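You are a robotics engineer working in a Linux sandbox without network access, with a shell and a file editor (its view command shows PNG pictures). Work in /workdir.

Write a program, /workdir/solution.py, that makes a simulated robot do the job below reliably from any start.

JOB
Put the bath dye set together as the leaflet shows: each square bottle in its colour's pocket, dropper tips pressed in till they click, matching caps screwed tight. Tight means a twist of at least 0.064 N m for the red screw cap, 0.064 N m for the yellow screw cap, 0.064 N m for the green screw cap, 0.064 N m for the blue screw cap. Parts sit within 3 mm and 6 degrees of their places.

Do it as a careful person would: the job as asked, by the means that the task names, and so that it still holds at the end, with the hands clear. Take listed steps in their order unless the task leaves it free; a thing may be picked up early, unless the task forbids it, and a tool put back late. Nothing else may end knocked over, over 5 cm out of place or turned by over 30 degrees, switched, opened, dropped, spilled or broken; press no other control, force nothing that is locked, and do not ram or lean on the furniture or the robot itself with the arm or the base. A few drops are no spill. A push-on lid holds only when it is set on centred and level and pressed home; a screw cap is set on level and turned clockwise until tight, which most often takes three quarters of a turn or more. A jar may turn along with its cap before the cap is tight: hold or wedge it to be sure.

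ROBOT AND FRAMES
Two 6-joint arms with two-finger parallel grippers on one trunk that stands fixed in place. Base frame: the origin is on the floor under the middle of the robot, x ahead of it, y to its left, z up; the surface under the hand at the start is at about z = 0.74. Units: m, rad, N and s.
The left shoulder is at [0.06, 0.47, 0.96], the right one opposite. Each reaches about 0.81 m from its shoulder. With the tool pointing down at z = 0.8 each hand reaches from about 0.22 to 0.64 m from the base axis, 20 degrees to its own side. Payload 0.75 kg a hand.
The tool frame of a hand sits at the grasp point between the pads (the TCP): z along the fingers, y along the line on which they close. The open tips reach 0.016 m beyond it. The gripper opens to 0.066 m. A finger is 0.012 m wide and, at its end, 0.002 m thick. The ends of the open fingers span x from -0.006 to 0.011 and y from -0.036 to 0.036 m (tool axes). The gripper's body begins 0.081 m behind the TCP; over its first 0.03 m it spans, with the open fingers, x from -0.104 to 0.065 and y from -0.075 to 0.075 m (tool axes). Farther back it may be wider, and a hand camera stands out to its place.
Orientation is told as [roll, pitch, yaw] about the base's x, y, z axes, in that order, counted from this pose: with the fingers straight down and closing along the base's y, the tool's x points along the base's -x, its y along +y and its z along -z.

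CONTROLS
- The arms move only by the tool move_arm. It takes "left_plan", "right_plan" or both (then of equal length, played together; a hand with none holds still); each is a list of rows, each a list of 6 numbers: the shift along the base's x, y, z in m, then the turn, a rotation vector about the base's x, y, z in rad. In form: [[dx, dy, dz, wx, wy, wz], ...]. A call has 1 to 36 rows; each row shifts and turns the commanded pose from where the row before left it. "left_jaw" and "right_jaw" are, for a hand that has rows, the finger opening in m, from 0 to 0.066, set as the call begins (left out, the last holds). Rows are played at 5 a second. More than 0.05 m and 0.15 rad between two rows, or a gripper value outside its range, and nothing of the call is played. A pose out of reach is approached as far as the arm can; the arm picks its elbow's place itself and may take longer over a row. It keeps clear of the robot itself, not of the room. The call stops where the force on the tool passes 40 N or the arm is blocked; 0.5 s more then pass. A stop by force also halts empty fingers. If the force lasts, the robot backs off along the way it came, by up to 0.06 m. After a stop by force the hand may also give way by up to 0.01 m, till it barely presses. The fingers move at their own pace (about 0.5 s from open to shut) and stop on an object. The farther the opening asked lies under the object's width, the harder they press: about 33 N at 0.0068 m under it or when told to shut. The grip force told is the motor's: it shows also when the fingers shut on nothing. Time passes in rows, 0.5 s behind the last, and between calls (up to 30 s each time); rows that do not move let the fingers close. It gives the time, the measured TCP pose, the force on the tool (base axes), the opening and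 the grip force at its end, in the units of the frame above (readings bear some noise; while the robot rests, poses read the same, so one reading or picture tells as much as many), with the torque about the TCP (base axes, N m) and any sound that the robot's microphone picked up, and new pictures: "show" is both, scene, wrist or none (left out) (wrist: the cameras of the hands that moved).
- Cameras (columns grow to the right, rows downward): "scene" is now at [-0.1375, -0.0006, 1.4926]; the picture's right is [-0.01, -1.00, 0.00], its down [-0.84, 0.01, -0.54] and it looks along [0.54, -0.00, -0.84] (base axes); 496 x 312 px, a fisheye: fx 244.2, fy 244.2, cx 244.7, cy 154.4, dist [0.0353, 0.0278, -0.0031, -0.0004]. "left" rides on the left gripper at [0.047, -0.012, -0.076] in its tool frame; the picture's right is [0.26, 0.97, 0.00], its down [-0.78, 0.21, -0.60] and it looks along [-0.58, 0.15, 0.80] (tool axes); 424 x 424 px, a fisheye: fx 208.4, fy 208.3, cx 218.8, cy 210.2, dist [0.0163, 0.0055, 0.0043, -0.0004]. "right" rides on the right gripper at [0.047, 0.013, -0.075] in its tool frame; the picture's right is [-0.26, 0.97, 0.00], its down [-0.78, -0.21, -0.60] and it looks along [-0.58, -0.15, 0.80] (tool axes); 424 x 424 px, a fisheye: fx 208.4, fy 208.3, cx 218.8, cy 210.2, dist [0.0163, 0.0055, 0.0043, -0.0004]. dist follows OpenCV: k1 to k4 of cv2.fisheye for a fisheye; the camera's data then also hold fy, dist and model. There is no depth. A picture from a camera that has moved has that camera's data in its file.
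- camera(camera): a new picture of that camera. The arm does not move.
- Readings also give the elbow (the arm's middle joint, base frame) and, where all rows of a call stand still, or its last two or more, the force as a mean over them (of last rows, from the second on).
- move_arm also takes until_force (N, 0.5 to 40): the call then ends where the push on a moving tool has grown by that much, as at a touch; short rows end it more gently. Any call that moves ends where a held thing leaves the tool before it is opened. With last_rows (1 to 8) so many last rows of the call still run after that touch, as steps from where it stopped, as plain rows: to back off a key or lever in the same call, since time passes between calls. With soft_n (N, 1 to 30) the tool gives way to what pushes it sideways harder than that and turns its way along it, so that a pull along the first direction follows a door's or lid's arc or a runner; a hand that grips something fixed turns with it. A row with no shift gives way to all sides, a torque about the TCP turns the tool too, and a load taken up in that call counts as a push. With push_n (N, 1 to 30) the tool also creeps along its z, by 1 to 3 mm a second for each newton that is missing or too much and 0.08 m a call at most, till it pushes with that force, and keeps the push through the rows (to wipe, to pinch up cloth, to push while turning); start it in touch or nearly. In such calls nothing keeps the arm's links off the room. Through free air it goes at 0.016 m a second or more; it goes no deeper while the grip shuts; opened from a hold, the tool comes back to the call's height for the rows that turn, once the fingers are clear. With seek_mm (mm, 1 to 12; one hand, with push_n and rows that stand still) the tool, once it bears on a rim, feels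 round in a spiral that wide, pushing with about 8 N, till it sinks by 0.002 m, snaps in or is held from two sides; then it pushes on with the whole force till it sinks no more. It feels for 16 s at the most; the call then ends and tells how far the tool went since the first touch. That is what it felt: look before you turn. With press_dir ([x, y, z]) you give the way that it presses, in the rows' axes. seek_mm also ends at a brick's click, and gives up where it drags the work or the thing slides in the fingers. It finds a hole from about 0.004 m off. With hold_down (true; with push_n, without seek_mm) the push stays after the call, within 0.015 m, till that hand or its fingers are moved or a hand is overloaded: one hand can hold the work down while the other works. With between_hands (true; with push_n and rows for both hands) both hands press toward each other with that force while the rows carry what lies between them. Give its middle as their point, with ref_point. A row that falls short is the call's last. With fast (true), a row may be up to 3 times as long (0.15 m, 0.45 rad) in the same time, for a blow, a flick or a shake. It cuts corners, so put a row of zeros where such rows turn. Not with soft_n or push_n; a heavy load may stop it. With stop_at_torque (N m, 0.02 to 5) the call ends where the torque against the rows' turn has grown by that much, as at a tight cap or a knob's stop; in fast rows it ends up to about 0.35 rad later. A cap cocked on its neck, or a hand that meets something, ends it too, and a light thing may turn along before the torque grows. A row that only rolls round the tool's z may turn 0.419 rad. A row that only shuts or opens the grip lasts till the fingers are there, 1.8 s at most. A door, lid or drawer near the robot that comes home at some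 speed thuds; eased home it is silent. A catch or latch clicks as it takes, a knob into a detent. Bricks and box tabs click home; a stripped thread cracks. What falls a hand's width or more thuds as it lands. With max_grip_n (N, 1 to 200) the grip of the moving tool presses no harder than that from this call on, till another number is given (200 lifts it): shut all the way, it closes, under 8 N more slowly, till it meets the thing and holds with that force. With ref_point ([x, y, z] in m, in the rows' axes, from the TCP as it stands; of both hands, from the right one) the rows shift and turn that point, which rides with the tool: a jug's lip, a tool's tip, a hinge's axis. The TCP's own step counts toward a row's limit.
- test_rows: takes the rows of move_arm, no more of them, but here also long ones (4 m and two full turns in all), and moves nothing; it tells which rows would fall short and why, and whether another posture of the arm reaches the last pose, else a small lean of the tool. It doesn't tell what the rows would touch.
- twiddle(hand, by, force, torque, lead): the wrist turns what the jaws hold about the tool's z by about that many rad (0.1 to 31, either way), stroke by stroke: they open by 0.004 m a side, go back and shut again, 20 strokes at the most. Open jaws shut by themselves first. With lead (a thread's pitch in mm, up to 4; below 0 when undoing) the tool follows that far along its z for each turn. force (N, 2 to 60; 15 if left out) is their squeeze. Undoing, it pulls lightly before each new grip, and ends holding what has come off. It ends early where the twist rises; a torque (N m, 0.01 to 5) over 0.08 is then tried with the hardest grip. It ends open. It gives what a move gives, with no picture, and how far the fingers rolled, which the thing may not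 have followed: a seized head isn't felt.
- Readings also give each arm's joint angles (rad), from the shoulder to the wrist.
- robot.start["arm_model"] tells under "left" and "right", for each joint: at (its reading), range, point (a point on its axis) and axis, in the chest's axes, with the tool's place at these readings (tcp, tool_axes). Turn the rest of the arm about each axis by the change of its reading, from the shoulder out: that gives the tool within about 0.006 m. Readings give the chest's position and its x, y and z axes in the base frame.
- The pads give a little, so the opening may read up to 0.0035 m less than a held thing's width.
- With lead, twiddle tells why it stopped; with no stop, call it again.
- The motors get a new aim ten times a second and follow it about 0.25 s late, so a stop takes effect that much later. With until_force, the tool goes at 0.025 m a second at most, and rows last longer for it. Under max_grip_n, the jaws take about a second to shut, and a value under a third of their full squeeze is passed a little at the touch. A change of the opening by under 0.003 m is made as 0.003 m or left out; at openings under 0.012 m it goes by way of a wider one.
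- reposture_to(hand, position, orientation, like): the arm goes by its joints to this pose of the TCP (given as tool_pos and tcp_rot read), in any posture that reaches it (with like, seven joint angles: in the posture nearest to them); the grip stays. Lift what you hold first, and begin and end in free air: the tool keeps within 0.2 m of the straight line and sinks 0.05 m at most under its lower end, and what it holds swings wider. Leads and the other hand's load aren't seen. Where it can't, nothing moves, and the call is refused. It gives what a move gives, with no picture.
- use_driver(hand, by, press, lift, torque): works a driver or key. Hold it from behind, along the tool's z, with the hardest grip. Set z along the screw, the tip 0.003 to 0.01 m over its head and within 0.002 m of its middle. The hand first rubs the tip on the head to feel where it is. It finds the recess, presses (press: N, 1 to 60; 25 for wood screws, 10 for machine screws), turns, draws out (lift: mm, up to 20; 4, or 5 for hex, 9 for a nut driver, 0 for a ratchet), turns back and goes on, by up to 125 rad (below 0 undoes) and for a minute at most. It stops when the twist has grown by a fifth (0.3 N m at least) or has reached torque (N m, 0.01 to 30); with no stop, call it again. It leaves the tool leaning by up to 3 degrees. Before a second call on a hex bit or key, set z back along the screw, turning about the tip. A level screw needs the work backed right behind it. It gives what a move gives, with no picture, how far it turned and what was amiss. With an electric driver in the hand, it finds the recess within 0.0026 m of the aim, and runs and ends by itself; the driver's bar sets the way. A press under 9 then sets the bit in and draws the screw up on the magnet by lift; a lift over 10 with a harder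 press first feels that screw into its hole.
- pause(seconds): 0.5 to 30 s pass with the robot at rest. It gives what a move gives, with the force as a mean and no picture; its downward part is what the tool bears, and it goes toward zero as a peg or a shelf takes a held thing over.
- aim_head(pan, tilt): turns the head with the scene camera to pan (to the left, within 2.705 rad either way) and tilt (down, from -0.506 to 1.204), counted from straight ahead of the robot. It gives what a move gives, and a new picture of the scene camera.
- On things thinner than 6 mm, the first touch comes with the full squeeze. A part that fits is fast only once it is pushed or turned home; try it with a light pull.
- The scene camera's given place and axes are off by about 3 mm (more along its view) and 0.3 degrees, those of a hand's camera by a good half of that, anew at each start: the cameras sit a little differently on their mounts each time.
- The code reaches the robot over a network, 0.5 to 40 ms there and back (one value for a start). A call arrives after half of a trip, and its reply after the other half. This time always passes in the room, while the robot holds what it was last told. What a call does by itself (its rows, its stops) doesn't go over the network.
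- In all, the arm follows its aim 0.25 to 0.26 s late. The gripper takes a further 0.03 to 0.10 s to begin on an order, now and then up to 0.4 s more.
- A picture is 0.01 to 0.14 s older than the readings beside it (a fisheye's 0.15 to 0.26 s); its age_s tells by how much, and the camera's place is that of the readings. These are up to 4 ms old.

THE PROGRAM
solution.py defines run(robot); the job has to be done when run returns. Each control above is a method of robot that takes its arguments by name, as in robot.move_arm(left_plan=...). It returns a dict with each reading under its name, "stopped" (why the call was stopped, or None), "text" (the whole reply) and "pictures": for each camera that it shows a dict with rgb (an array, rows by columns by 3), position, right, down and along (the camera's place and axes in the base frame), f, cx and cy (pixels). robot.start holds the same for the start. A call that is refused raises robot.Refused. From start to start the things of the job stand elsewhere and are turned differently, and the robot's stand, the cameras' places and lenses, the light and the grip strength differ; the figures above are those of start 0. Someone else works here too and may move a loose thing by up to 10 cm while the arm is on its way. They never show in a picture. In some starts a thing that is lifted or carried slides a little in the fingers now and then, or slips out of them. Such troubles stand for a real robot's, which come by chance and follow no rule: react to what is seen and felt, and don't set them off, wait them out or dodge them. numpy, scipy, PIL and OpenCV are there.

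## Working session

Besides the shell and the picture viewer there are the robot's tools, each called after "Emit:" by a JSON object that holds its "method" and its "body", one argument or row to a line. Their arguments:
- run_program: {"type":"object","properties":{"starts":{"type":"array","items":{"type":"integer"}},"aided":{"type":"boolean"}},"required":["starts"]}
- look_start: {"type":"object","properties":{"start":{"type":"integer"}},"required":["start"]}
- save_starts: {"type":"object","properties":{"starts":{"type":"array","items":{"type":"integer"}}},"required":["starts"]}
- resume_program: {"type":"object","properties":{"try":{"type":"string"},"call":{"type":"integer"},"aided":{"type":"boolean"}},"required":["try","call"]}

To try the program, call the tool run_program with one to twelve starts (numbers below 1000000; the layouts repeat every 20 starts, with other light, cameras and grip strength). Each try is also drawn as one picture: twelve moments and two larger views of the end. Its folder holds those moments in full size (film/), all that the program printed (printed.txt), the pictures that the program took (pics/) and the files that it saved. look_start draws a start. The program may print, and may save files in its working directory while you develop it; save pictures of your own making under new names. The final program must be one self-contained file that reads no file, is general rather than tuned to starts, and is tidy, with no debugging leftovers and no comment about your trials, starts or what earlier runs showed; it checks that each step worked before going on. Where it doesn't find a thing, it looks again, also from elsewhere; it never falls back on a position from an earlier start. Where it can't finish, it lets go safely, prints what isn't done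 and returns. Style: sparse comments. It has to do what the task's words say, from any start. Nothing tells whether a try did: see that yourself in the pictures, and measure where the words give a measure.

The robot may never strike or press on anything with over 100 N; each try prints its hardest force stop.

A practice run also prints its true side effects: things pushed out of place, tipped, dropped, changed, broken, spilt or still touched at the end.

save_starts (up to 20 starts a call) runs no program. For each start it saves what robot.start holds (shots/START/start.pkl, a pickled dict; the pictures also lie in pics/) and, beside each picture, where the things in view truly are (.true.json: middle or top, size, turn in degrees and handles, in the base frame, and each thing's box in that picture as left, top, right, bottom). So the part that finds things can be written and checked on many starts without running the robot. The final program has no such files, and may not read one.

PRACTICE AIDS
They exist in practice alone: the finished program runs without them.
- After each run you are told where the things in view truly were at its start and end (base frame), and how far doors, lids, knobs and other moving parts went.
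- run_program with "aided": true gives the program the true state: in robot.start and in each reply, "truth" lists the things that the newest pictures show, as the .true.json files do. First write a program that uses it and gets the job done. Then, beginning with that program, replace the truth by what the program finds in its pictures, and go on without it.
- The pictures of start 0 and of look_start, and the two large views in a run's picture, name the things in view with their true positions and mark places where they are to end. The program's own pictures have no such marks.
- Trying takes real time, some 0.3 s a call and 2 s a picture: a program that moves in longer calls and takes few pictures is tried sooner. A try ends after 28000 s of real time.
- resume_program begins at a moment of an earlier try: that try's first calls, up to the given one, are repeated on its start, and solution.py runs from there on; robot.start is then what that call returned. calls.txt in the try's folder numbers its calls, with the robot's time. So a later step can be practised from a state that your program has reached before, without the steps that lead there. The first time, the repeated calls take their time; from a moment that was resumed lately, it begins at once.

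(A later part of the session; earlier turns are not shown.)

Emit:
{"method": "run_program", "body": {
  "starts": [8,14,17,13,0,19,10,26,22,38],
  "aided": true
}}

```text
start 8: the program ran to its end; ended at 1185 s after 941 calls; force stops 0; side effects: none; picture: runs/032_start8/film.png
truly, at the start (base frame, m): dye stand middle [0.329, 0.126, 0.757], turned -88.0 degrees; red stock bottle middle [0.229, 0.398, 0.782], turned -79.0 degrees; yellow stock bottle middle [0.212, 0.529, 0.782], turned -87.0 degrees; green stock bottle middle [0.238, 0.333, 0.782], turned -78.0 degrees; blue stock bottle middle [0.221, 0.464, 0.782], turned -84.0 degrees; dropper tip middle [0.296, -0.1, 0.764], turned -91.0 degrees; red screw cap middle [0.231, -0.153, 0.764], turned -91.0 degrees; dropper tip middle [0.294, -0.156, 0.764], turned -91.0 degrees; yellow screw cap middle [0.228, -0.273, 0.764], turned -91.0 degrees; dropper tip middle [0.293, -0.212, 0.764], turned -91.0 degrees; green screw cap middle [0.233, -0.093, 0.764], turned -91.0 degrees; dropper tip middle [0.291, -0.268, 0.764], turned -91.0 degrees; blue screw cap middle [0.23, -0.213, 0.764], turned -91.0 degrees; measuring jug middle [0.465, -0.075, 0.812], turned -90.0 degrees; cap tray middle [0.259, -0.183, 0.748], turned -91.0 degrees; bath bomb middle [0.52, -0.25, 0.768], turned -90.0 degrees
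truly, at the end (base frame, m): dye stand middle [0.329, 0.125, 0.757], turned -88.0 degrees; red stock bottle middle [0.334, 0.219, 0.788], turned -91.0 degrees; yellow stock bottle middle [0.336, 0.157, 0.788], turned 1.0 degrees; green stock bottle middle [0.338, 0.095, 0.788], turned 0.0 degrees; blue stock bottle middle [0.341, 0.033, 0.788], turned -179.0 degrees; dropper tip middle [0.341, 0.033, 0.834], turned -91.0 degrees; red screw cap middle [0.334, 0.219, 0.833], turned 88.0 degrees; yellow screw cap middle [0.336, 0.157, 0.833], turned 90.0 degrees; green screw cap middle [0.338, 0.095, 0.833], turned -91.0 degrees; blue screw cap middle [0.341, 0.033, 0.833], turned -91.0 degrees; bottle tray middle [0.225, 0.431, 0.745], turned -82.0 degrees; dye set leaflet middle [0.415, 0.48, 0.873], turned -90.0 degrees; cap tray middle [0.259, -0.183, 0.748], turned -91.0 degrees; bath bomb middle [0.51, -0.405, 0.768], turned -90.0 degrees; drying tray middle [0.482, -0.325, 0.747], turned -90.0 degrees; bath bomb middle [0.525, -0.33, 0.768], turned -90.0 degrees
4  0.4 ] F [-0.3, -1.0, 0.4] Mz 0.03 gap 26.9 g 10.9 q5 0.82 lag 6.8 strain 0.056
[915 1150.3]       bear 0.0 right p [338.73  31.19 837.73] err [-0.99 -0.27 -0.22] [-0.09 -0.04  0.43] F [-0.5, -1.1, 0.1] Mz 0.0 gap 26.9 g 11.1 q5 1.07 lag 7.1 strain 0.042
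[916 1151.2]       bear 0.0 right p [338.63  31.19 837.62] err [-1.06 -0.02 -0.21] [-0.07 -0.04  0.64] F [-0.7, 0.1, 0.3] Mz 0.14 gap 26.9 g 10.3 q5 1.31 lag 10.5 strain 0.133
[918 1153.0]    open right p [338.36  31.2  837.74] F [-4.5, -7.3, -1.3] Mz 0.0 gap 39.9 g 0.0
[919 1156.2]       bear 0 right p [338.33  32.67 840.97] err [-0.68  0.27  3.14] [ 0.18  0.06 -0.6 ] F [-4.1, -8.7, -1.2] Mz -0.01 gap 39.9 g 0.0 q5 -0.18 lag -8.9 strain -0.059
[920 1157.2]    settled right p [339.11  33.28 837.54] err [ 0.16  0.87 -0.29] [ 0.34 -0.12 -0.15] F [-0.3, -2.3, 1.4] Mz 0.0 gap 39.9 g 0.1
[922 1160.4]    shut right p [338.31  31.88 835.5 ] F [-1.8, -2.4, -0.4] Mz -0.04 gap 26.9 g 11.2
[923 1161.4]       bear 0.0 right p [338.32  31.78 835.31] err [-0.86 -0.55 -2.49] [-0.04  0.1   1.21] F [-1.1, -1.9, 0.2] Mz 0.21 gap 27.1 g 13.0 q5 -0.03 lag 21.1 strain 0.232
[925 1163.2]    open right p [337.22  30.78 833.25] F [4.0, 6.5, 0.8] Mz -0.02 gap 40.1 g 0.1
[926 1166.0]       bear 0 right p [338.35  31.16 837.68] err [ 0.35 -0.98 -0.12] [-0.32  0.1  -0.37] F [0.3, 0.1, -0.4] Mz 0.0 gap 40.1 g 0.1 q5 -1.27 lag -5.5 strain -0.033
[929 1168.3]    settled right p [337.27  31.26 837.59] err [-0.69 -0.83 -0.21] [-0.39  0.18 -0.05] F [-0.1, -0.7, -2.0] Mz 0.01 gap 40.1 g 0.0
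[931 1171.6]    shut right p [338.17  32.07 837.57] F [-1.7, -5.3, -0.1] Mz 0.0 gap 27.1 g 11.3
[932 1172.6]       bear 0.0 right p [338.55  32.18 837.54] err [ 0.41 -0.09 -0.26] [-0.08 -0.12  1.39] F [3.1, 3.2, 2.6] Mz 0.21 gap 27.1 g 11.0 q5 -1.12 lag 21.7 strain 0.235
[934 1174.9]    open right p [338.46  33.19 837.5 ] F [1.8, 3.4, 0.9] Mz 0.01 gap 39.9 g 0.1
[934 1174.9]    screwed 13.0
[937 1177.7]    v88 fit sight_stand 236/240 at [328.23 123.22 774.13] moved [-0.19 -0.82 -0.26] [-0.07 -0.04 -0.03]
[937 1177.7]       cap rate 0.68 [-0.4  0.4 -1. ]
[937 1177.7]    v88 fit sight_cap 101/155 at [338.17  30.65 813.59] moved [-0.26 -0.02  0.93] [ 0.21 -0.02 -0.  ]
[937 1177.7]    cap height 0.9
[937 1177.7]    tightened blue screw cap [0.341, 0.033, 0.833] y-91 t0
[939 1179.9]    open right p [339.36  33.41 888.29] F [-2.0, -4.3, -2.2] Mz 0.0 gap 51.9 g 0.2
The set is complete.
[941 1185.3] max rss MB 145 cpu 63.025231953
[941 1185.3] END pictures 90

start 14: the program ran to its end; ended at 1267 s after 943 calls; force stops 0; side effects: none; picture: runs/032_start14/film.png
truly, at the start (base frame, m): dye stand middle [0.435, 0.13, 0.757], turned -90.0 degrees; red stock bottle middle [0.316, 0.393, 0.782], turned -80.0 degrees; yellow stock bottle middle [0.301, 0.524, 0.782], turned -88.0 degrees; green stock bottle middle [0.324, 0.327, 0.782], turned -79.0 degrees; blue stock bottle middle [0.309, 0.458, 0.782], turned -85.0 degrees; dropper tip middle [0.383, -0.122, 0.764], turned -92.0 degrees; red screw cap middle [0.318, -0.174, 0.764], turned -92.0 degrees; dropper tip middle [0.381, -0.178, 0.764], turned -92.0 degrees; yellow screw cap middle [0.315, -0.294, 0.764], turned -92.0 degrees; dropper tip middle [0.38, -0.234, 0.764], turned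 -92.0 degrees; green screw cap middle [0.32, -0.114, 0.764], turned -92.0 degrees; dropper tip middle [0.378, -0.29, 0.764], turned -92.0 degrees; blue screw cap middle [0.317, -0.234, 0.764], turned -92.0 degrees; cap tray middle [0.345, -0.205, 0.748], turned -92.0 degrees; measuring jug middle [0.565, -0.075, 0.812], turned -90.0 degrees; spare cup middle [0.565, 0.09, 0.763], turned -90.0 degrees
truly, at the end (base frame, m): dye stand middle [0.407, 0.138, 0.757], turned -90.0 degrees; red stock bottle middle [0.415, 0.231, 0.788], turned -2.0 degrees; yellow stock bottle middle [0.415, 0.169, 0.788], turned -93.0 degrees; green stock bottle middle [0.415, 0.107, 0.788], turned -2.0 degrees; blue stock bottle middle [0.416, 0.045, 0.788], turned -2.0 degrees; red screw cap middle [0.415, 0.231, 0.833], turned 87.0 degrees; yellow screw cap middle [0.415, 0.169, 0.833], turned 86.0 degrees; green screw cap middle [0.415, 0.107, 0.833], turned 71.0 degrees; blue screw cap middle [0.416, 0.045, 0.833], turned 87.0 degrees; bottle tray middle [0.312, 0.425, 0.745], turned -83.0 degrees; dye set leaflet middle [0.514, 0.481, 0.873], turned -90.0 degrees; cap tray middle [0.346, -0.204, 0.748], turned -92.0 degrees; drying tray middle [0.582, -0.325, 0.747], turned -90.0 degrees
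truly, parts that move: mould lid turns from 0 (shut) to 172 (open) degrees: -0 at the start, -0 to -0 on the way, -0 at the end
] F [-1.4, 1.2, -0.1] Mz 0.03 gap 26.9 g 12.7 q5 -0.53 lag 14.0 strain 0.099
[922 1238.4]       bear 0.0 left p [418.6   45.55 838.4 ] err [-0.31  0.37  0.05] [-0.3  -0.24  0.55] F [-3.3, 3.6, -0.3] Mz 0.04 gap 26.9 g 12.7 q5 -0.78 lag 12.4 strain 0.094
[923 1239.5]       bear 0.0 left p [418.7   45.15 837.61] err [ 0.04 -0.09 -0.63] [-0.3  -0.23  0.55] F [-1.0, 1.5, -0.1] Mz 0.02 gap 26.9 g 12.7 q5 -1.03 lag 12.4 strain 0.085
[924 1240.4]       bear 0.0 left p [418.6   45.34 837.61] err [ 0.16 -0.   -0.5 ] [-0.26 -0.25  0.79] F [-3.0, 3.0, 0.7] Mz 0.1 gap 26.6 g 11.9 q5 -1.27 lag 16.8 strain 0.151
[925 1241.3]       bear 0.0 left p [418.59  45.34 837.29] err [ 0.34 -0.17 -0.79] [-0.43 -0.22  0.91] F [-0.2, -0.8, 2.4] Mz 0.11 gap 26.6 g 11.4 q5 -1.52 lag 17.3 strain 0.159
[926 1242.2]       bear 0.0 left p [420.3   46.74 837.23] err [ 2.19  1.02 -0.85] [-0.22 -0.42  1.38] F [4.2, -4.7, 4.1] Mz 0.18 gap 27.1 g 13.1 q5 -1.76 lag 24.8 strain 0.239
[928 1244.1]    open left p [420.48  46.82 837.02] F [0.6, -1.0, 0.3] Mz -0.02 gap 40.1 g 0.0
[929 1246.5]       bear 0 left p [420.29  45.74 840.53] err [1.36 0.56 2.45] [-0.51 -0.65 -0.24] F [-5.2, 5.6, -1.3] Mz -0.02 gap 40.1 g 0.1 q5 -0.77 lag -2.0 strain -0.022
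[930 1247.4]    settled left p [419.01  45.76 836.71] err [ 0.01  0.58 -1.37] [-0.08 -0.09  0.14] F [-6.0, 6.0, 0.2] Mz 0.02 gap 40.1 g 0.1
[932 1250.7]    shut left p [419.21  45.55 835.81] F [0.5, -0.3, 0.4] Mz 0.0 gap 27.1 g 12.6
[933 1251.6]       bear 0.0 left p [418.91  45.86 835.8 ] err [ 0.16  0.65 -2.28] [-0.06 -0.01  0.8 ] F [1.3, -2.7, -0.7] Mz 0.08 gap 27.1 g 12.4 q5 -0.93 lag 16.8 strain 0.141
[934 1252.5]       bear 0.0 left p [418.4   44.94 835.4 ] err [-0.12 -0.36 -2.68] [-0.17 -0.09  1.03] F [4.5, -6.8, 4.0] Mz 0.16 gap 27.4 g 12.8 q5 -1.17 lag 22.2 strain 0.213
[936 1254.8]    open left p [418.4   44.83 835.51] F [-1.3, 1.4, -0.8] Mz 0.02 gap 40.1 g 0.1
[936 1254.8]    screwed 13.5
[939 1257.5]    v94 fit sight_stand 177/182 at [411.21 139.24 774.38] moved [0.71 0.36 0.26] [ 0.32 -0.26 -0.04]
[939 1257.5]       cap rate 0.73 [-1.2 -1.2 -1. ]
[939 1257.5]    v94 fit sight_cap 78/155 at [418.9   46.2  813.64] moved [-0.46 -0.07  0.79] [-0.11 -0.47  0.  ]
[939 1257.5]    cap height 0.8
[939 1257.5]    tightened blue screw cap [0.416, 0.045, 0.833] y87 t0
[941 1259.5]    open left p [417.78  46.35 882.4 ] F [1.0, 0.6, 0.0] Mz -0.02 gap 52.1 g 0.1
The set is complete.
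[943 1266.7] max rss MB 134 cpu 67.977493264
[943 1266.7] END pictures 96

start 17: the program ran to its end; ended at 1241 s after 893 calls; force stops 0; side effects: none; picture: runs/032_start17/film.png
truly, at the start (base frame, m): dye stand middle [0.48, 0.026, 0.757], turned -96.0 degrees; red stock bottle middle [0.389, 0.322, 0.782], turned -88.0 degrees; yellow stock bottle middle [0.39, 0.454, 0.782], turned -96.0 degrees; green stock bottle middle [0.388, 0.256, 0.782], turned -87.0 degrees; blue stock bottle middle [0.39, 0.388, 0.782], turned -93.0 degrees; dropper tip middle [0.411, -0.205, 0.764], turned -82.0 degrees; red screw cap middle [0.356, -0.267, 0.764], turned -82.0 degrees; dropper tip middle [0.419, -0.26, 0.764], turned -82.0 degrees; yellow screw cap middle [0.372, -0.386, 0.764], turned -82.0 degrees; dropper tip middle [0.426, -0.316, 0.764], turned -82.0 degrees; green screw cap middle [0.348, -0.207, 0.764], turned -82.0 degrees; dropper tip middle [0.433, -0.371, 0.764], turned -82.0 degrees; blue screw cap middle [0.364, -0.326, 0.764], turned -82.0 degrees; cap tray middle [0.388, -0.293, 0.748], turned -82.0 degrees; drying tray middle [0.632, -0.425, 0.747], turned -90.0 degrees; bath bomb middle [0.67, -0.35, 0.768], turned -90.0 degrees
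truly, at the end (base frame, m): dye stand middle [0.475, 0.024, 0.757], turned -93.0 degrees; red stock bottle middle [0.487, 0.116, 0.788], turned -3.0 degrees; yellow stock bottle middle [0.485, 0.055, 0.788], turned -93.0 degrees; green stock bottle middle [0.481, -0.007, 0.788], turned 177.0 degrees; blue stock bottle middle [0.479, -0.069, 0.788], turned 177.0 degrees; red screw cap middle [0.487, 0.116, 0.833], turned 88.0 degrees; yellow screw cap middle [0.485, 0.055, 0.833], turned 134.0 degrees; green screw cap middle [0.481, -0.007, 0.833], turned -82.0 degrees; blue screw cap middle [0.479, -0.069, 0.833], turned -83.0 degrees; bottle tray middle [0.389, 0.355, 0.745], turned -91.0 degrees; cap tray middle [0.39, -0.292, 0.748], turned -83.0 degrees; dye set leaflet middle [0.565, 0.38, 0.873], turned -90.0 degrees
truly, parts that move: mould lid turns from 0 (shut) to 172 (open) degrees: -0 at the start, -0 to -0 on the way, -0 at the end
6 1177.3]    settled right p [410.25 -89.24 837.2 ] err [0.23 0.19 0.6 ] [-0.1   0.06  0.23] F [3.2, 3.2, -2.7] Mz -0.01 gap 39.9 g 0.0
[858 1180.6]    shut right p [410.26 -89.53 837.02] F [2.4, 1.8, 0.0] Mz 0.02 gap 27.1 g 10.8
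[859 1182.1]       bear 0.0 right p [410.07 -89.63 837.13] err [-0.17 -0.31  0.53] [-0.24 -0.04  0.98] F [0.7, 0.4, -0.5] Mz 0.25 gap 26.7 g 11.5 q5 -1.12 lag 15.3 strain 0.217
[861 1184.0]    open right p [410.29 -89.62 837.95] F [-2.8, -2.7, -1.3] Mz 0.03 gap 39.6 g 0.1
[861 1184.0]    screwed 13.0
[864 1186.8]    v90 fit sight_stand 302/307 at [400.36   1.67 773.41] moved [-0.75 -0.4  -0.04] [-0.23 -0.03 -0.04]
[864 1186.8]       cap rate 0.72 [ 0.4 -0.4 -0.1]
[864 1186.8]    v90 fit sight_cap 113/155 at [410.06 -90.76 812.92] moved [ 0.34 -0.27  0.98] [-0.06 -0.2   0.  ]
[864 1186.8]    cap height 1.0
[864 1186.8]    tightened blue screw cap [0.406, -0.089, 0.833] y-82 t0
[866 1193.2]    match 0.86 [401.   2. 774.] yaw -90.0
[866 1193.2]    v91 fit find_stand 260/311 at [400.34   3.28 774.32] moved [-0.66  1.28  0.32] [-0.1   0.06  1.35]
[866 1193.2] SNAP return
[866 1193.2] == slide [400.34   3.28 774.  ] yaw -88.6 [[400.34  30.05 774.  ]
 [486.95  30.05 774.  ]]
[869 1202.2]    v92 fit sight_stand 305/311 at [403.85   5.06 773.77] moved [ 3.52  1.78 -0.23] [-0.01  0.1   0.23]
[872 1205.7]    v93 fit sight_stand 176/179 at [403.41   4.87 773.78] moved [-0.44 -0.2   0.01] [ 0.02 -0.11 -0.13]
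[875 1208.3]    settled left p [410.39  33.57 826.26] err [ 0.22 -0.69  0.21] [-0.39 -0.1   0.19] F [4.7, -5.4, -2.1] Mz 0.0 gap 46.5 g 0.0
[877 1211.4]    shut left p [410.05  34.77 806.41] F [-3.1, 3.5, 4.9] Mz 0.01 gap 33.3 g 32.1
[882 1218.8]    dragged left p [405.27  60.73 813.82] err [-1.51  0.88  5.99] [-1.29  0.41 -0.31] F [-10.0, 1.4, 4.3] Mz 0.07 gap 33.0 g 32.3
[888 1232.5]    dragged left p [492.12  57.68 811.2 ] err [-1.28 -2.17  3.37] [-1.75  0.89 -2.43] F [3.7, -17.4, -2.2] Mz -0.23 gap 33.0 g 32.2
[890 1234.3]    open left p [492.62  59.39 809.49] F [-3.0, 1.7, -0.8] Mz -0.01 gap 45.2 g 0.1
[893 1240.9]    match 0.85 [479.  23. 774.] yaw -90.0
[893 1240.9]    v94 fit find_stand 240/286 at [480.28  23.98 774.19] moved [1.28 0.98 0.19] [ 0.03  0.   -1.63]
[893 1240.9]    pulled [480.28  23.98 774.  ] yaw -91.6 dye stand [0.475, 0.024, 0.757] y-93 t0; bottle tray [0.389, 0.355, 0.745] y-91 t0; cap tray [0.39, -0.292, 0.748] y-83 t0
The set is complete.
[893 1240.9] max rss MB 145 cpu 75.388744981
[893 1240.9] END pictures 96

start 13: the program ran to its end; ended at 1185 s after 877 calls; force stops 0; side effects: none; picture: runs/032_start13/film.png
truly, at the start (base frame, m): dye stand middle [0.512, 0.023, 0.757], turned -90.0 degrees; red stock bottle middle [0.445, 0.326, 0.782], turned -83.0 degrees; yellow stock bottle middle [0.436, 0.458, 0.782], turned -91.0 degrees; green stock bottle middle [0.45, 0.26, 0.782], turned -82.0 degrees; blue stock bottle middle [0.441, 0.392, 0.782], turned -88.0 degrees; dropper tip middle [0.518, -0.191, 0.764], turned -93.0 degrees; red screw cap middle [0.453, -0.242, 0.764], turned -93.0 degrees; dropper tip middle [0.516, -0.247, 0.764], turned -93.0 degrees; yellow screw cap middle [0.447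, -0.362, 0.764], turned -93.0 degrees; dropper tip middle [0.513, -0.303, 0.764], turned -93.0 degrees; green screw cap middle [0.456, -0.182, 0.764], turned -93.0 degrees; dropper tip middle [0.51, -0.359, 0.764], turned -93.0 degrees; blue screw cap middle [0.45, -0.302, 0.764], turned -93.0 degrees; cap tray middle [0.479, -0.273, 0.748], turned -93.0 degrees; bottle tray middle [0.443, 0.359, 0.745], turned -86.0 degrees; measuring jug middle [0.665, -0.175, 0.812], turned -90.0 degrees
truly, at the end (base frame, m): dye stand middle [0.489, 0.018, 0.757], turned -92.0 degrees; red stock bottle middle [0.5, 0.11, 0.788], turned -2.0 degrees; yellow stock bottle middle [0.498, 0.048, 0.788], turned -92.0 degrees; green stock bottle middle [0.495, -0.013, 0.788], turned 178.0 degrees; blue stock bottle middle [0.492, -0.075, 0.788], turned 178.0 degrees; red screw cap middle [0.5, 0.11, 0.833], turned 64.0 degrees; yellow screw cap middle [0.498, 0.048, 0.833], turned 67.0 degrees; green screw cap middle [0.495, -0.013, 0.833], turned -76.0 degrees; blue screw cap middle [0.493, -0.075, 0.833], turned -108.0 degrees; bottle tray middle [0.443, 0.359, 0.745], turned -86.0 degrees; cap tray middle [0.481, -0.273, 0.748], turned -93.0 degrees; dye set leaflet middle [0.615, 0.38, 0.873], turned -90.0 degrees
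41 1124.4]    settled right p [444.36 -87.52 837.91] err [ 0.2  -0.73  0.71] [-0.1   0.09 -0.44] F [4.4, 3.9, -1.3] Mz -0.02 gap 40.1 g 0.1
[843 1127.8]    shut right p [444.76 -87.83 838.2 ] F [0.4, 0.6, 0.3] Mz 0.0 gap 26.8 g 12.8
[844 1128.8]       bear 0.0 right p [445.76 -89.04 838.27] err [ 1.37 -2.36  1.07] [-0.28 -0.04  1.22] F [-1.0, -0.8, 3.7] Mz 0.19 gap 26.8 g 12.4 q5 -1.17 lag 18.7 strain 0.207
[846 1130.6]    open right p [445.96 -89.04 838.47] F [-1.8, -2.7, -0.2] Mz -0.01 gap 39.7 g 0.0
[846 1130.6]    screwed 13.0
[849 1133.3]    v86 fit sight_stand 311/317 at [433.27   3.81 773.75] moved [-0.24 -0.68 -0.18] [-0.02 -0.18 -0.07]
[849 1133.3]       cap rate 0.71 [ 0.4  0.4 -1. ]
[849 1133.3]    v86 fit sight_cap 114/156 at [444.41 -88.39 812.77] moved [ 0.19 -0.1   0.69] [0.01 0.04 0.  ]
[849 1133.3]    cap height 0.7
[849 1133.3]    tightened blue screw cap [0.439, -0.094, 0.833] y-106 t0
[851 1137.3]    match 0.86 [431.   2. 774.] yaw -90.0
[851 1137.3]    v87 fit find_stand 287/312 at [431.73   3.4  774.16] moved [0.73 1.4  0.16] [ 0.02 -0.02  2.22]
[851 1137.3] SNAP return
[851 1137.3] == slide [431.73   3.4  774.  ] yaw -87.8 [[431.73  24.34 774.  ]
 [493.78  24.34 774.  ]]
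[854 1146.5]    v88 fit sight_stand 279/281 at [431.63   1.09 773.95] moved [-0.1  -2.31 -0.05] [-0.08 -0.04  0.12]
[857 1150.4]    v89 fit sight_stand 176/184 at [431.65   1.19 774.14] moved [0.02 0.1  0.19] [-0.07 -0.08 -0.  ]
[859 1152.2]    settled left p [437.24  32.46 826.17] err [-0.62  0.11 -0.26] [0.13 0.25 0.15] F [6.5, -8.5, -2.1] Mz 0.02 gap 47.1 g 0.0
[861 1155.2]    shut left p [438.51  31.77 806.87] F [1.7, -2.2, 11.9] Mz -0.01 gap 33.2 g 32.8
[866 1163.4]    dragged left p [436.52  55.69 813.09] err [-1.46  0.67  4.31] [-1.56  0.54 -0.63] F [-9.4, -6.1, 3.2] Mz 0.18 gap 33.1 g 32.6
[872 1176.7]    dragged left p [502.7   54.27 813.25] err [ 2.67 -0.74  4.48] [-1.23  0.46 -2.62] F [-6.0, -7.0, 1.6] Mz -0.19 gap 33.1 g 32.4
[874 1178.3]    open left p [499.99  56.63 804.95] F [9.3, -8.0, -1.3] Mz -0.02 gap 45.1 g 0.0
[877 1184.8]    match 0.86 [494.  23. 774.] yaw -90.0
[877 1184.8]    v90 fit find_stand 268/305 at [493.38  23.25 774.09] moved [-0.62  0.25  0.09] [-0.05 -0.02 -2.05]
[877 1184.8]    pulled [493.38  23.25 774.  ] yaw -92.0 dye stand [0.489, 0.018, 0.757] y-92 t0; bottle tray [0.443, 0.359, 0.745] y-86 t0; cap tray [0.481, -0.273, 0.748] y-93 t0
The set is complete.
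[877 1184.8] max rss MB 145 cpu 73.863953093
[877 1184.8] END pictures 92

start 0: the program ran to its end; ended at 1193 s after 889 calls; force stops 0; side effects: none; picture: runs/032_start0/film.png
truly, at the start (base frame, m): dye stand middle [0.378, 0.127, 0.757], turned -88.0 degrees; red stock bottle middle [0.288, 0.435, 0.782], turned -79.0 degrees; yellow stock bottle middle [0.269, 0.565, 0.782], turned -87.0 degrees; green stock bottle middle [0.297, 0.369, 0.782], turned -78.0 degrees; blue stock bottle middle [0.278, 0.5, 0.782], turned -84.0 degrees; dropper tip middle [0.311, -0.068, 0.764], turned -88.0 degrees; red screw cap middle [0.25, -0.124, 0.764], turned -88.0 degrees; dropper tip middle [0.313, -0.124, 0.764], turned -88.0 degrees; yellow screw cap middle [0.255, -0.244, 0.764], turned -88.0 degrees; dropper tip middle [0.315, -0.18, 0.764], turned -88.0 degrees; green screw cap middle [0.247, -0.064, 0.764], turned -88.0 degrees; dropper tip middle [0.318, -0.236, 0.764], turned -88.0 degrees; blue screw cap middle [0.252, -0.184, 0.764], turned -88.0 degrees; cap tray middle [0.279, -0.153, 0.748], turned -88.0 degrees; measuring jug middle [0.515, -0.075, 0.812], turned -90.0 degrees; spare cup middle [0.515, 0.09, 0.763], turned -90.0 degrees
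truly, at the end (base frame, m): dye stand middle [0.379, 0.127, 0.757], turned -88.0 degrees; red stock bottle middle [0.383, 0.22, 0.788], turned -1.0 degrees; yellow stock bottle middle [0.386, 0.158, 0.788], turned -91.0 degrees; green stock bottle middle [0.388, 0.096, 0.788], turned -1.0 degrees; blue stock bottle middle [0.39, 0.035, 0.788], turned -1.0 degrees; red screw cap middle [0.383, 0.22, 0.833], turned 92.0 degrees; yellow screw cap middle [0.386, 0.158, 0.833], turned 91.0 degrees; green screw cap middle [0.388, 0.096, 0.833], turned -88.0 degrees; blue screw cap middle [0.39, 0.035, 0.833], turned 93.0 degrees; bottle tray middle [0.283, 0.467, 0.745], turned -82.0 degrees; dye set leaflet middle [0.465, 0.48, 0.873], turned -90.0 degrees; cap tray middle [0.28, -0.151, 0.748], turned -87.0 degrees; drying tray middle [0.532, -0.325, 0.747], turned -90.0 degrees; bath bomb middle [0.56, -0.405, 0.768], turned -90.0 degrees; bath bomb middle [0.575, -0.33, 0.768], turned -90.0 degrees; spare cup middle [0.53, 0.19, 0.763], turned -90.0 degrees
truly, parts that move: lamp head turns from 0 (shut) to 45 (open) degrees: 0.2 at the start, 0.2 to 0.2 on the way, 0.2 at the end
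.9 q5 -0.56 lag 6.9 strain 0.052
[864 1158.6]       bear 0.0 left p [391.35  34.92 838.81] err [-0.18  0.85  0.02] [-0.21  0.04  0.57] F [2.1, -2.5, 0.0] Mz 0.02 gap 26.7 g 12.6 q5 -0.81 lag 7.9 strain 0.057
[865 1159.6]       bear 0.0 left p [391.25  34.71 837.91] err [-0.04  0.59 -0.76] [-0.3  -0.08  0.69] F [-0.8, 0.6, -0.3] Mz 0.07 gap 26.7 g 12.8 q5 -1.06 lag 10.5 strain 0.098
[866 1160.6]       bear 0.0 left p [391.25  34.61 838.51] err [ 0.19  0.39 -0.04] [-0.27 -0.05  1.15] F [3.1, -4.6, 2.0] Mz 0.09 gap 26.7 g 11.7 q5 -1.30 lag 18.4 strain 0.155
[868 1162.5]    open left p [390.45  35.11 837.41] F [3.2, -5.6, 0.4] Mz 0.02 gap 39.7 g 0.1
[869 1165.7]       bear 0 left p [390.44  35.42 837.51] err [-1.97  0.93 -1.04] [-0.11  0.03 -0.34] F [-1.7, 2.1, -0.9] Mz -0.01 gap 39.7 g 0.0 q5 0.19 lag -4.8 strain -0.034
[871 1167.4]    settled left p [391.65  35.02 837.12] err [-0.81  0.48 -1.44] [0.1  0.03 0.16] F [-6.0, 7.6, -0.8] Mz 0.0 gap 39.7 g 0.0
[873 1170.9]    shut left p [391.75  35.32 838.32] F [-3.4, 4.3, -0.6] Mz 0.03 gap 26.7 g 12.3
[874 1171.9]       bear 0.0 left p [391.95  34.92 838.32] err [-0.35  0.57 -0.2 ] [0.17 0.02 1.03] F [-4.0, 5.2, -2.4] Mz 0.24 gap 26.7 g 12.2 q5 0.03 lag 22.9 strain 0.257
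[876 1173.8]    open left p [392.15  35.12 838.33] F [2.1, -2.7, -0.4] Mz 0.0 gap 39.7 g 0.1
[877 1176.6]       bear 0 left p [392.24  35.52 838.72] err [-0.26  0.01  0.19] [ 0.15  0.14 -0.52] F [1.7, -1.7, -0.6] Mz 0.0 gap 39.7 g 0.0 q5 1.27 lag -4.9 strain -0.029
[880 1179.1]    settled left p [393.04  35.12 839.62] err [ 0.57 -0.45  1.1 ] [0.03 0.03 0.21] F [-1.2, 0.9, -2.7] Mz 0.01 gap 39.7 g 0.1
[882 1182.4]    shut left p [393.14  35.62 840.62] F [-2.9, 3.2, 0.6] Mz 0.0 gap 27.3 g 11.1
[883 1184.3]       bear 0.0 left p [392.73  35.13 840.72] err [ 0.17 -0.22  2.19] [0.01 0.16 1.03] F [-1.0, 0.5, 0.6] Mz 0.18 gap 26.7 g 12.4 q5 1.12 lag 16.9 strain 0.191
[885 1186.2]    open left p [393.04  34.83 843.02] F [-4.4, 5.8, -1.5] Mz 0.0 gap 39.7 g 0.1
[885 1186.2]    screwed 13.0
[888 1189.0]    v85 fit sight_stand 343/345 at [381.79 127.31 774.78] moved [ 0.24 -0.36 -0.13] [-0.06 -0.05  0.04]
[888 1189.0]       cap rate 0.67 [-2.  -0.4  0.8]
[888 1189.0]    v85 fit sight_cap 85/155 at [391.41  35.02 812.48] moved [-0.47  0.28 -1.02] [-0.22 -0.26  0.  ]
[888 1189.0]    cap height -1.0
[888 1189.0]    tightened blue screw cap [0.39, 0.035, 0.833] y93 t0
The set is complete.
[889 1193.0] max rss MB 133 cpu 61.557959466
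[889 1193.0] END pictures 87

start 19: the program ran to its end; ended at 1302 s after 926 calls; force stops 0; side effects: none; picture: runs/032_start19/film.png
truly, at the start (base frame, m): dye stand middle [0.477, 0.078, 0.757], turned -92.0 degrees; red stock bottle middle [0.375, 0.339, 0.782], turned -95.0 degrees; yellow stock bottle middle [0.394, 0.47, 0.782], turned -103.0 degrees; green stock bottle middle [0.365, 0.274, 0.782], turned -94.0 degrees; blue stock bottle middle [0.384, 0.405, 0.782], turned -100.0 degrees; dropper tip middle [0.48, -0.175, 0.764], turned -106.0 degrees; red screw cap middle [0.404, -0.21, 0.764], turned -106.0 degrees; dropper tip middle [0.465, -0.228, 0.764], turned -106.0 degrees; yellow screw cap middle [0.372, -0.325, 0.764], turned -106.0 degrees; dropper tip middle [0.45, -0.282, 0.764], turned -106.0 degrees; green screw cap middle [0.42, -0.152, 0.764], turned -106.0 degrees; dropper tip middle [0.435, -0.336, 0.764], turned -106.0 degrees; blue screw cap middle [0.388, -0.268, 0.764], turned -106.0 degrees; cap tray middle [0.423, -0.246, 0.748], turned -106.0 degrees; measuring jug middle [0.615, -0.125, 0.812], turned -90.0 degrees; spare cup middle [0.615, 0.04, 0.763], turned -90.0 degrees
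truly, at the end (base frame, m): dye stand middle [0.476, 0.08, 0.757], turned -95.0 degrees; red stock bottle middle [0.492, 0.171, 0.788], turned 175.0 degrees; yellow stock bottle middle [0.487, 0.109, 0.788], turned 86.0 degrees; green stock bottle middle [0.481, 0.049, 0.788], turned 175.0 degrees; blue stock bottle middle [0.475, -0.013, 0.788], turned -5.0 degrees; red screw cap middle [0.492, 0.171, 0.833], turned 89.0 degrees; yellow screw cap middle [0.487, 0.109, 0.833], turned 42.0 degrees; green screw cap middle [0.481, 0.049, 0.833], turned 70.0 degrees; blue screw cap middle [0.475, -0.013, 0.833], turned -111.0 degrees; bottle tray middle [0.38, 0.372, 0.745], turned -98.0 degrees; cap tray middle [0.425, -0.246, 0.748], turned -105.0 degrees; dye set leaflet middle [0.565, 0.43, 0.873], turned -90.0 degrees
truly, parts that move: mould lid turns from 0 (shut) to 172 (open) degrees: -0 at the start, -0 to -0 on the way, -0 at the end
 [1.4, 1.3, 0.6] Mz 0.0 gap 27.0 g 13.8
[893 1246.9]       bear 0.0 right p [394.67 -29.25 836.54] err [-0.59  0.73 -0.72] [ 0.08 -0.26  0.8 ] F [3.2, 3.9, 0.1] Mz 0.1 gap 27.0 g 12.3 q5 -0.68 lag 6.7 strain 0.090
[894 1247.9]       bear 0.0 right p [394.37 -29.04 836.55] err [-1.14  0.95 -0.71] [ 0.12 -0.11  1.66] F [0.8, -0.2, 0.2] Mz 0.25 gap 26.7 g 11.5 q5 -0.45 lag 22.2 strain 0.258
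[896 1249.8]    open right p [394.37 -28.84 836.84] F [-1.4, -2.3, -0.4] Mz -0.01 gap 39.9 g 0.0
[896 1249.8]    screwed 13.375
[899 1252.6]    v94 fit sight_stand 165/172 at [388.52  60.85 774.42] moved [-0.27 -0.86  0.33] [-0.09  0.01 -0.09]
[899 1252.6]       cap rate 0.67 [ 0.4  0.4 -1. ]
[899 1252.6]    v94 fit sight_cap 71/156 at [394.94 -31.88 812.39] moved [ 0.05 -0.11 -0.34] [ 0.01 -0.09 -0.  ]
[899 1252.6]    cap height -0.3
[899 1252.6]    tightened blue screw cap [0.397, -0.032, 0.833] y-109 t0
[901 1256.6]    match 0.86 [389.  59. 774.] yaw -90.0
[901 1256.6]    v95 fit find_stand 262/312 at [388.67  60.33 774.02] moved [-0.33  1.33  0.02] [-0.    0.01  0.03]
[901 1256.6] SNAP return
[901 1256.6] == slide [388.67  60.33 774.  ] yaw -90.0 [[388.67  77.53 774.  ]
 [478.7   77.53 774.  ]]
[904 1265.4]    v96 fit sight_stand 307/309 at [392.12  60.05 774.53] moved [ 3.45 -0.28  0.53] [ 0.06 -0.11 -1.03]
[907 1268.9]    v97 fit sight_stand 197/198 at [391.74  59.42 774.62] moved [-0.38 -0.63  0.09] [-0.02  0.02 -0.02]
[908 1270.0]    settled left p [400.56  87.21 825.64] err [ 0.85  0.34 -1.  ] [-0.04 -0.03 -0.05] F [6.2, -5.2, -1.8] Mz -0.03 gap 47.4 g 0.2
[910 1273.1]    shut left p [400.04  85.33 807.04] F [1.8, -2.3, 9.0] Mz -0.06 gap 33.0 g 28.7
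[915 1280.1]    dragged left p [396.43 104.22 809.71] err [-0.83  0.63  1.31] [-1.06  0.33  0.11] F [-2.7, -10.8, 3.6] Mz 0.17 gap 33.0 g 27.9
[921 1294.0]    dragged left p [489.04 103.59 807.86] err [ 1.75 -0.01 -0.53] [-1.22  0.73 -1.97] F [1.7, -14.7, 0.3] Mz -0.07 gap 33.0 g 28.1
[923 1295.8]    open left p [488.64 103.48 807.99] F [1.3, -0.6, 0.0] Mz -0.02 gap 45.0 g 0.1
[926 1302.2]    match 0.85 [473.58  79.38 774.  ] yaw -96.0
[926 1302.2]    v98 fit find_stand 251/301 at [473.98  78.88 773.89] moved [ 0.4  -0.49 -0.11] [-0.05 -0.11  1.31]
[926 1302.2]    pulled [473.98  78.88 774.  ] yaw -94.7 dye stand [0.476, 0.08, 0.757] y-95 t0; bottle tray [0.38, 0.372, 0.745] y-98 t0; cap tray [0.425, -0.246, 0.748] y-105 t0
The set is complete.
[926 1302.2] max rss MB 141 cpu 78.704289766
[926 1302.2] END pictures 100

start 10: the program ran to its end; ended at 1150 s after 925 calls; force stops 0; side effects: none; picture: runs/032_start10/film.png
truly, at the start (base frame, m): dye stand middle [0.322, 0.069, 0.757], turned -89.0 degrees; red stock bottle middle [0.224, 0.385, 0.782], turned -83.0 degrees; yellow stock bottle middle [0.215, 0.517, 0.782], turned -91.0 degrees; green stock bottle middle [0.228, 0.319, 0.782], turned -82.0 degrees; blue stock bottle middle [0.22, 0.451, 0.782], turned -88.0 degrees; dropper tip middle [0.289, -0.13, 0.764], turned -84.0 degrees; red screw cap middle [0.232, -0.191, 0.764], turned -84.0 degrees; dropper tip middle [0.295, -0.186, 0.764], turned -84.0 degrees; yellow screw cap middle [0.246, -0.31, 0.764], turned -84.0 degrees; dropper tip middle [0.302, -0.242, 0.764], turned -84.0 degrees; green screw cap middle [0.226, -0.131, 0.764], turned -84.0 degrees; dropper tip middle [0.308, -0.297, 0.764], turned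 -84.0 degrees; blue screw cap middle [0.239, -0.251, 0.764], turned -84.0 degrees; measuring jug middle [0.465, -0.125, 0.812], turned -90.0 degrees; bath bomb middle [0.52, -0.3, 0.768], turned -90.0 degrees; cap tray middle [0.264, -0.218, 0.748], turned -84.0 degrees
truly, at the end (base frame, m): dye stand middle [0.322, 0.069, 0.757], turned -89.0 degrees; red stock bottle middle [0.329, 0.162, 0.788], turned -91.0 degrees; yellow stock bottle middle [0.33, 0.1, 0.788], turned 179.0 degrees; green stock bottle middle [0.33, 0.038, 0.788], turned 1.0 degrees; blue stock bottle middle [0.332, -0.024, 0.788], turned 178.0 degrees; red screw cap middle [0.329, 0.162, 0.833], turned 88.0 degrees; dropper tip middle [0.33, 0.038, 0.834], turned -78.0 degrees; yellow screw cap middle [0.33, 0.1, 0.833], turned 99.0 degrees; green screw cap middle [0.33, 0.038, 0.833], turned -81.0 degrees; blue screw cap middle [0.332, -0.024, 0.833], turned -84.0 degrees; bottle tray middle [0.222, 0.418, 0.745], turned -86.0 degrees; dye set leaflet middle [0.415, 0.43, 0.873], turned -90.0 degrees; cap tray middle [0.265, -0.217, 0.748], turned -83.0 degrees; drying tray middle [0.482, -0.375, 0.747], turned -90.0 degrees; bath bomb middle [0.51, -0.455, 0.768], turned -90.0 degrees; bath bomb middle [0.525, -0.38, 0.768], turned -90.0 degrees
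 -0.01  0.74] F [1.4, 2.2, -0.2] Mz 0.06 gap 27.0 g 11.1 q5 0.33 lag 15.5 strain 0.123
[904 1123.4]       bear 0.0 right p [334.34 -22.89 838.42] err [0.18 0.19 0.63] [ 0.1  -0.05  0.51] F [-1.4, -2.7, -0.2] Mz 0.08 gap 27.0 g 10.5 q5 0.58 lag 10.9 strain 0.106
[905 1124.3]       bear 0.0 right p [334.64 -23.19 837.82] err [0.39 0.12 0.14] [ 0.14 -0.08  0.69] F [2.3, 3.0, 0.7] Mz -0.02 gap 27.0 g 10.9 q5 0.83 lag 14.3 strain 0.076
[906 1125.3]       bear 0.0 right p [334.94 -23.39 837.32] err [ 0.67  0.17 -0.24] [ 0.05 -0.24  0.51] F [0.8, 1.8, -0.4] Mz 0.07 gap 27.0 g 10.9 q5 1.08 lag 9.3 strain 0.091
[907 1126.2]       bear 0.0 right p [335.04 -23.59 837.32] err [ 0.8   0.22 -0.12] [ 0.01 -0.2   0.63] F [1.4, 0.4, 1.5] Mz 0.04 gap 27.0 g 10.7 q5 1.33 lag 11.6 strain 0.089
[908 1127.6]       bear 0.0 right p [335.44 -24.09 837.32] err [ 1.29 -0.05 -0.08] [-0.12 -0.22  1.03] F [-0.8, -0.2, 2.1] Mz 0.13 gap 26.6 g 11.9 q5 1.57 lag 18.4 strain 0.176
[910 1129.4]    open right p [335.34 -24.09 837.32] F [1.1, 3.5, 0.7] Mz 0.01 gap 39.6 g 0.0
[911 1132.3]       bear 0 right p [334.54 -22.79 838.12] err [0.54 0.07 0.71] [ 0.18 -0.18 -0.11] F [1.4, 3.4, 1.0] Mz 0.0 gap 39.6 g 0.0 q5 0.33 lag -0.3 strain -0.002
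[912 1133.2]    settled right p [334.44 -22.49 838.32] err [0.49 0.32 0.91] [ 0.23 -0.13 -0.42] F [-1.5, -3.3, 1.0] Mz -0.01 gap 39.6 g 0.1
[914 1136.5]    shut right p [334.44 -21.69 839.32] F [-2.2, -3.7, 0.0] Mz 0.03 gap 27.4 g 10.8
[915 1137.4]       bear 0.0 right p [334.84 -21.89 839.32] err [0.73 1.12 1.92] [ 0.09 -0.25  0.92] F [1.5, 1.3, 0.4] Mz 0.04 gap 27.0 g 10.1 q5 0.50 lag 12.2 strain 0.093
[916 1138.3]       bear 0.0 right p [334.94 -22.39 838.62] err [0.72 0.84 1.22] [-0.05 -0.42  1.43] F [-0.5, -2.8, -0.2] Mz 0.21 gap 26.6 g 11.9 q5 0.74 lag 18.6 strain 0.216
[918 1140.2]    open right p [334.55 -22.19 838.52] F [3.4, 4.7, 0.9] Mz 0.05 gap 39.6 g 0.0
[918 1140.2]    screwed 13.25
[921 1142.9]    v87 fit sight_stand 330/332 at [323.54  68.85 774.29] moved [-0.58 -0.35  0.33] [ 0.07 -0.13  0.04]
[921 1142.9]       cap rate 0.73 [ 0.4 -0.4  0.8]
[921 1142.9]    v87 fit sight_cap 92/155 at [332.56 -24.02 813.84] moved [-0.1  -0.08  1.2 ] [-0.2  -0.15 -0.  ]
[921 1142.9]    cap height 1.2
[921 1142.9]    tightened blue screw cap [0.332, -0.024, 0.833] y-84 t0
[923 1144.9]    open right p [334.59 -24.59 883.4 ] F [2.5, 3.9, -0.4] Mz 0.0 gap 51.4 g 0.1
The set is complete.
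[925 1149.8] max rss MB 147 cpu 63.403825531
[925 1149.8] END pictures 89

start 26: the program ran to its end; ended at 1252 s after 915 calls; force stops 0; side effects: none; picture: runs/032_start26/film.png
truly, at the start (base frame, m): dye stand middle [0.44, 0.071, 0.757], turned -92.0 degrees; red stock bottle middle [0.365, 0.345, 0.782], turned -82.0 degrees; yellow stock bottle middle [0.354, 0.476, 0.782], turned -90.0 degrees; green stock bottle middle [0.37, 0.279, 0.782], turned -81.0 degrees; blue stock bottle middle [0.36, 0.41, 0.782], turned -87.0 degrees; dropper tip middle [0.469, -0.17, 0.764], turned -100.0 degrees; red screw cap middle [0.397, -0.212, 0.764], turned -100.0 degrees; dropper tip middle [0.459, -0.225, 0.764], turned -100.0 degrees; yellow screw cap middle [0.376, -0.33, 0.764], turned -100.0 degrees; dropper tip middle [0.449, -0.28, 0.764], turned -100.0 degrees; green screw cap middle [0.408, -0.153, 0.764], turned -100.0 degrees; dropper tip middle [0.439, -0.336, 0.764], turned -100.0 degrees; blue screw cap middle [0.387, -0.271, 0.764], turned -100.0 degrees; spare cup middle [0.615, 0.04, 0.763], turned -90.0 degrees; spare cup middle [0.63, 0.14, 0.763], turned -90.0 degrees; bottle tray middle [0.362, 0.378, 0.745], turned -85.0 degrees
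truly, at the end (base frame, m): dye stand middle [0.436, 0.068, 0.757], turned -98.0 degrees; red stock bottle middle [0.457, 0.159, 0.788], turned -8.0 degrees; yellow stock bottle middle [0.449, 0.098, 0.788], turned -96.0 degrees; green stock bottle middle [0.439, 0.037, 0.788], turned -9.0 degrees; blue stock bottle middle [0.43, -0.024, 0.788], turned -8.0 degrees; red screw cap middle [0.457, 0.159, 0.833], turned 163.0 degrees; yellow screw cap middle [0.449, 0.098, 0.833], turned 83.0 degrees; green screw cap middle [0.439, 0.037, 0.833], turned 71.0 degrees; blue screw cap middle [0.43, -0.024, 0.833], turned -108.0 degrees; bottle tray middle [0.362, 0.378, 0.745], turned -85.0 degrees; cap tray middle [0.421, -0.247, 0.748], turned -100.0 degrees; dye set leaflet middle [0.565, 0.43, 0.873], turned -90.0 degrees
F [-1.1, -2.1, 0.5] Mz 0.01 gap 27.2 g 10.4
[882 1200.1]       bear 0.0 right p [396.98 -30.09 837.96] err [-0.12  0.95  1.44] [ 0.13 -0.03  0.63] F [-4.2, -4.4, -0.4] Mz 0.1 gap 26.7 g 12.3 q5 0.41 lag 9.5 strain 0.107
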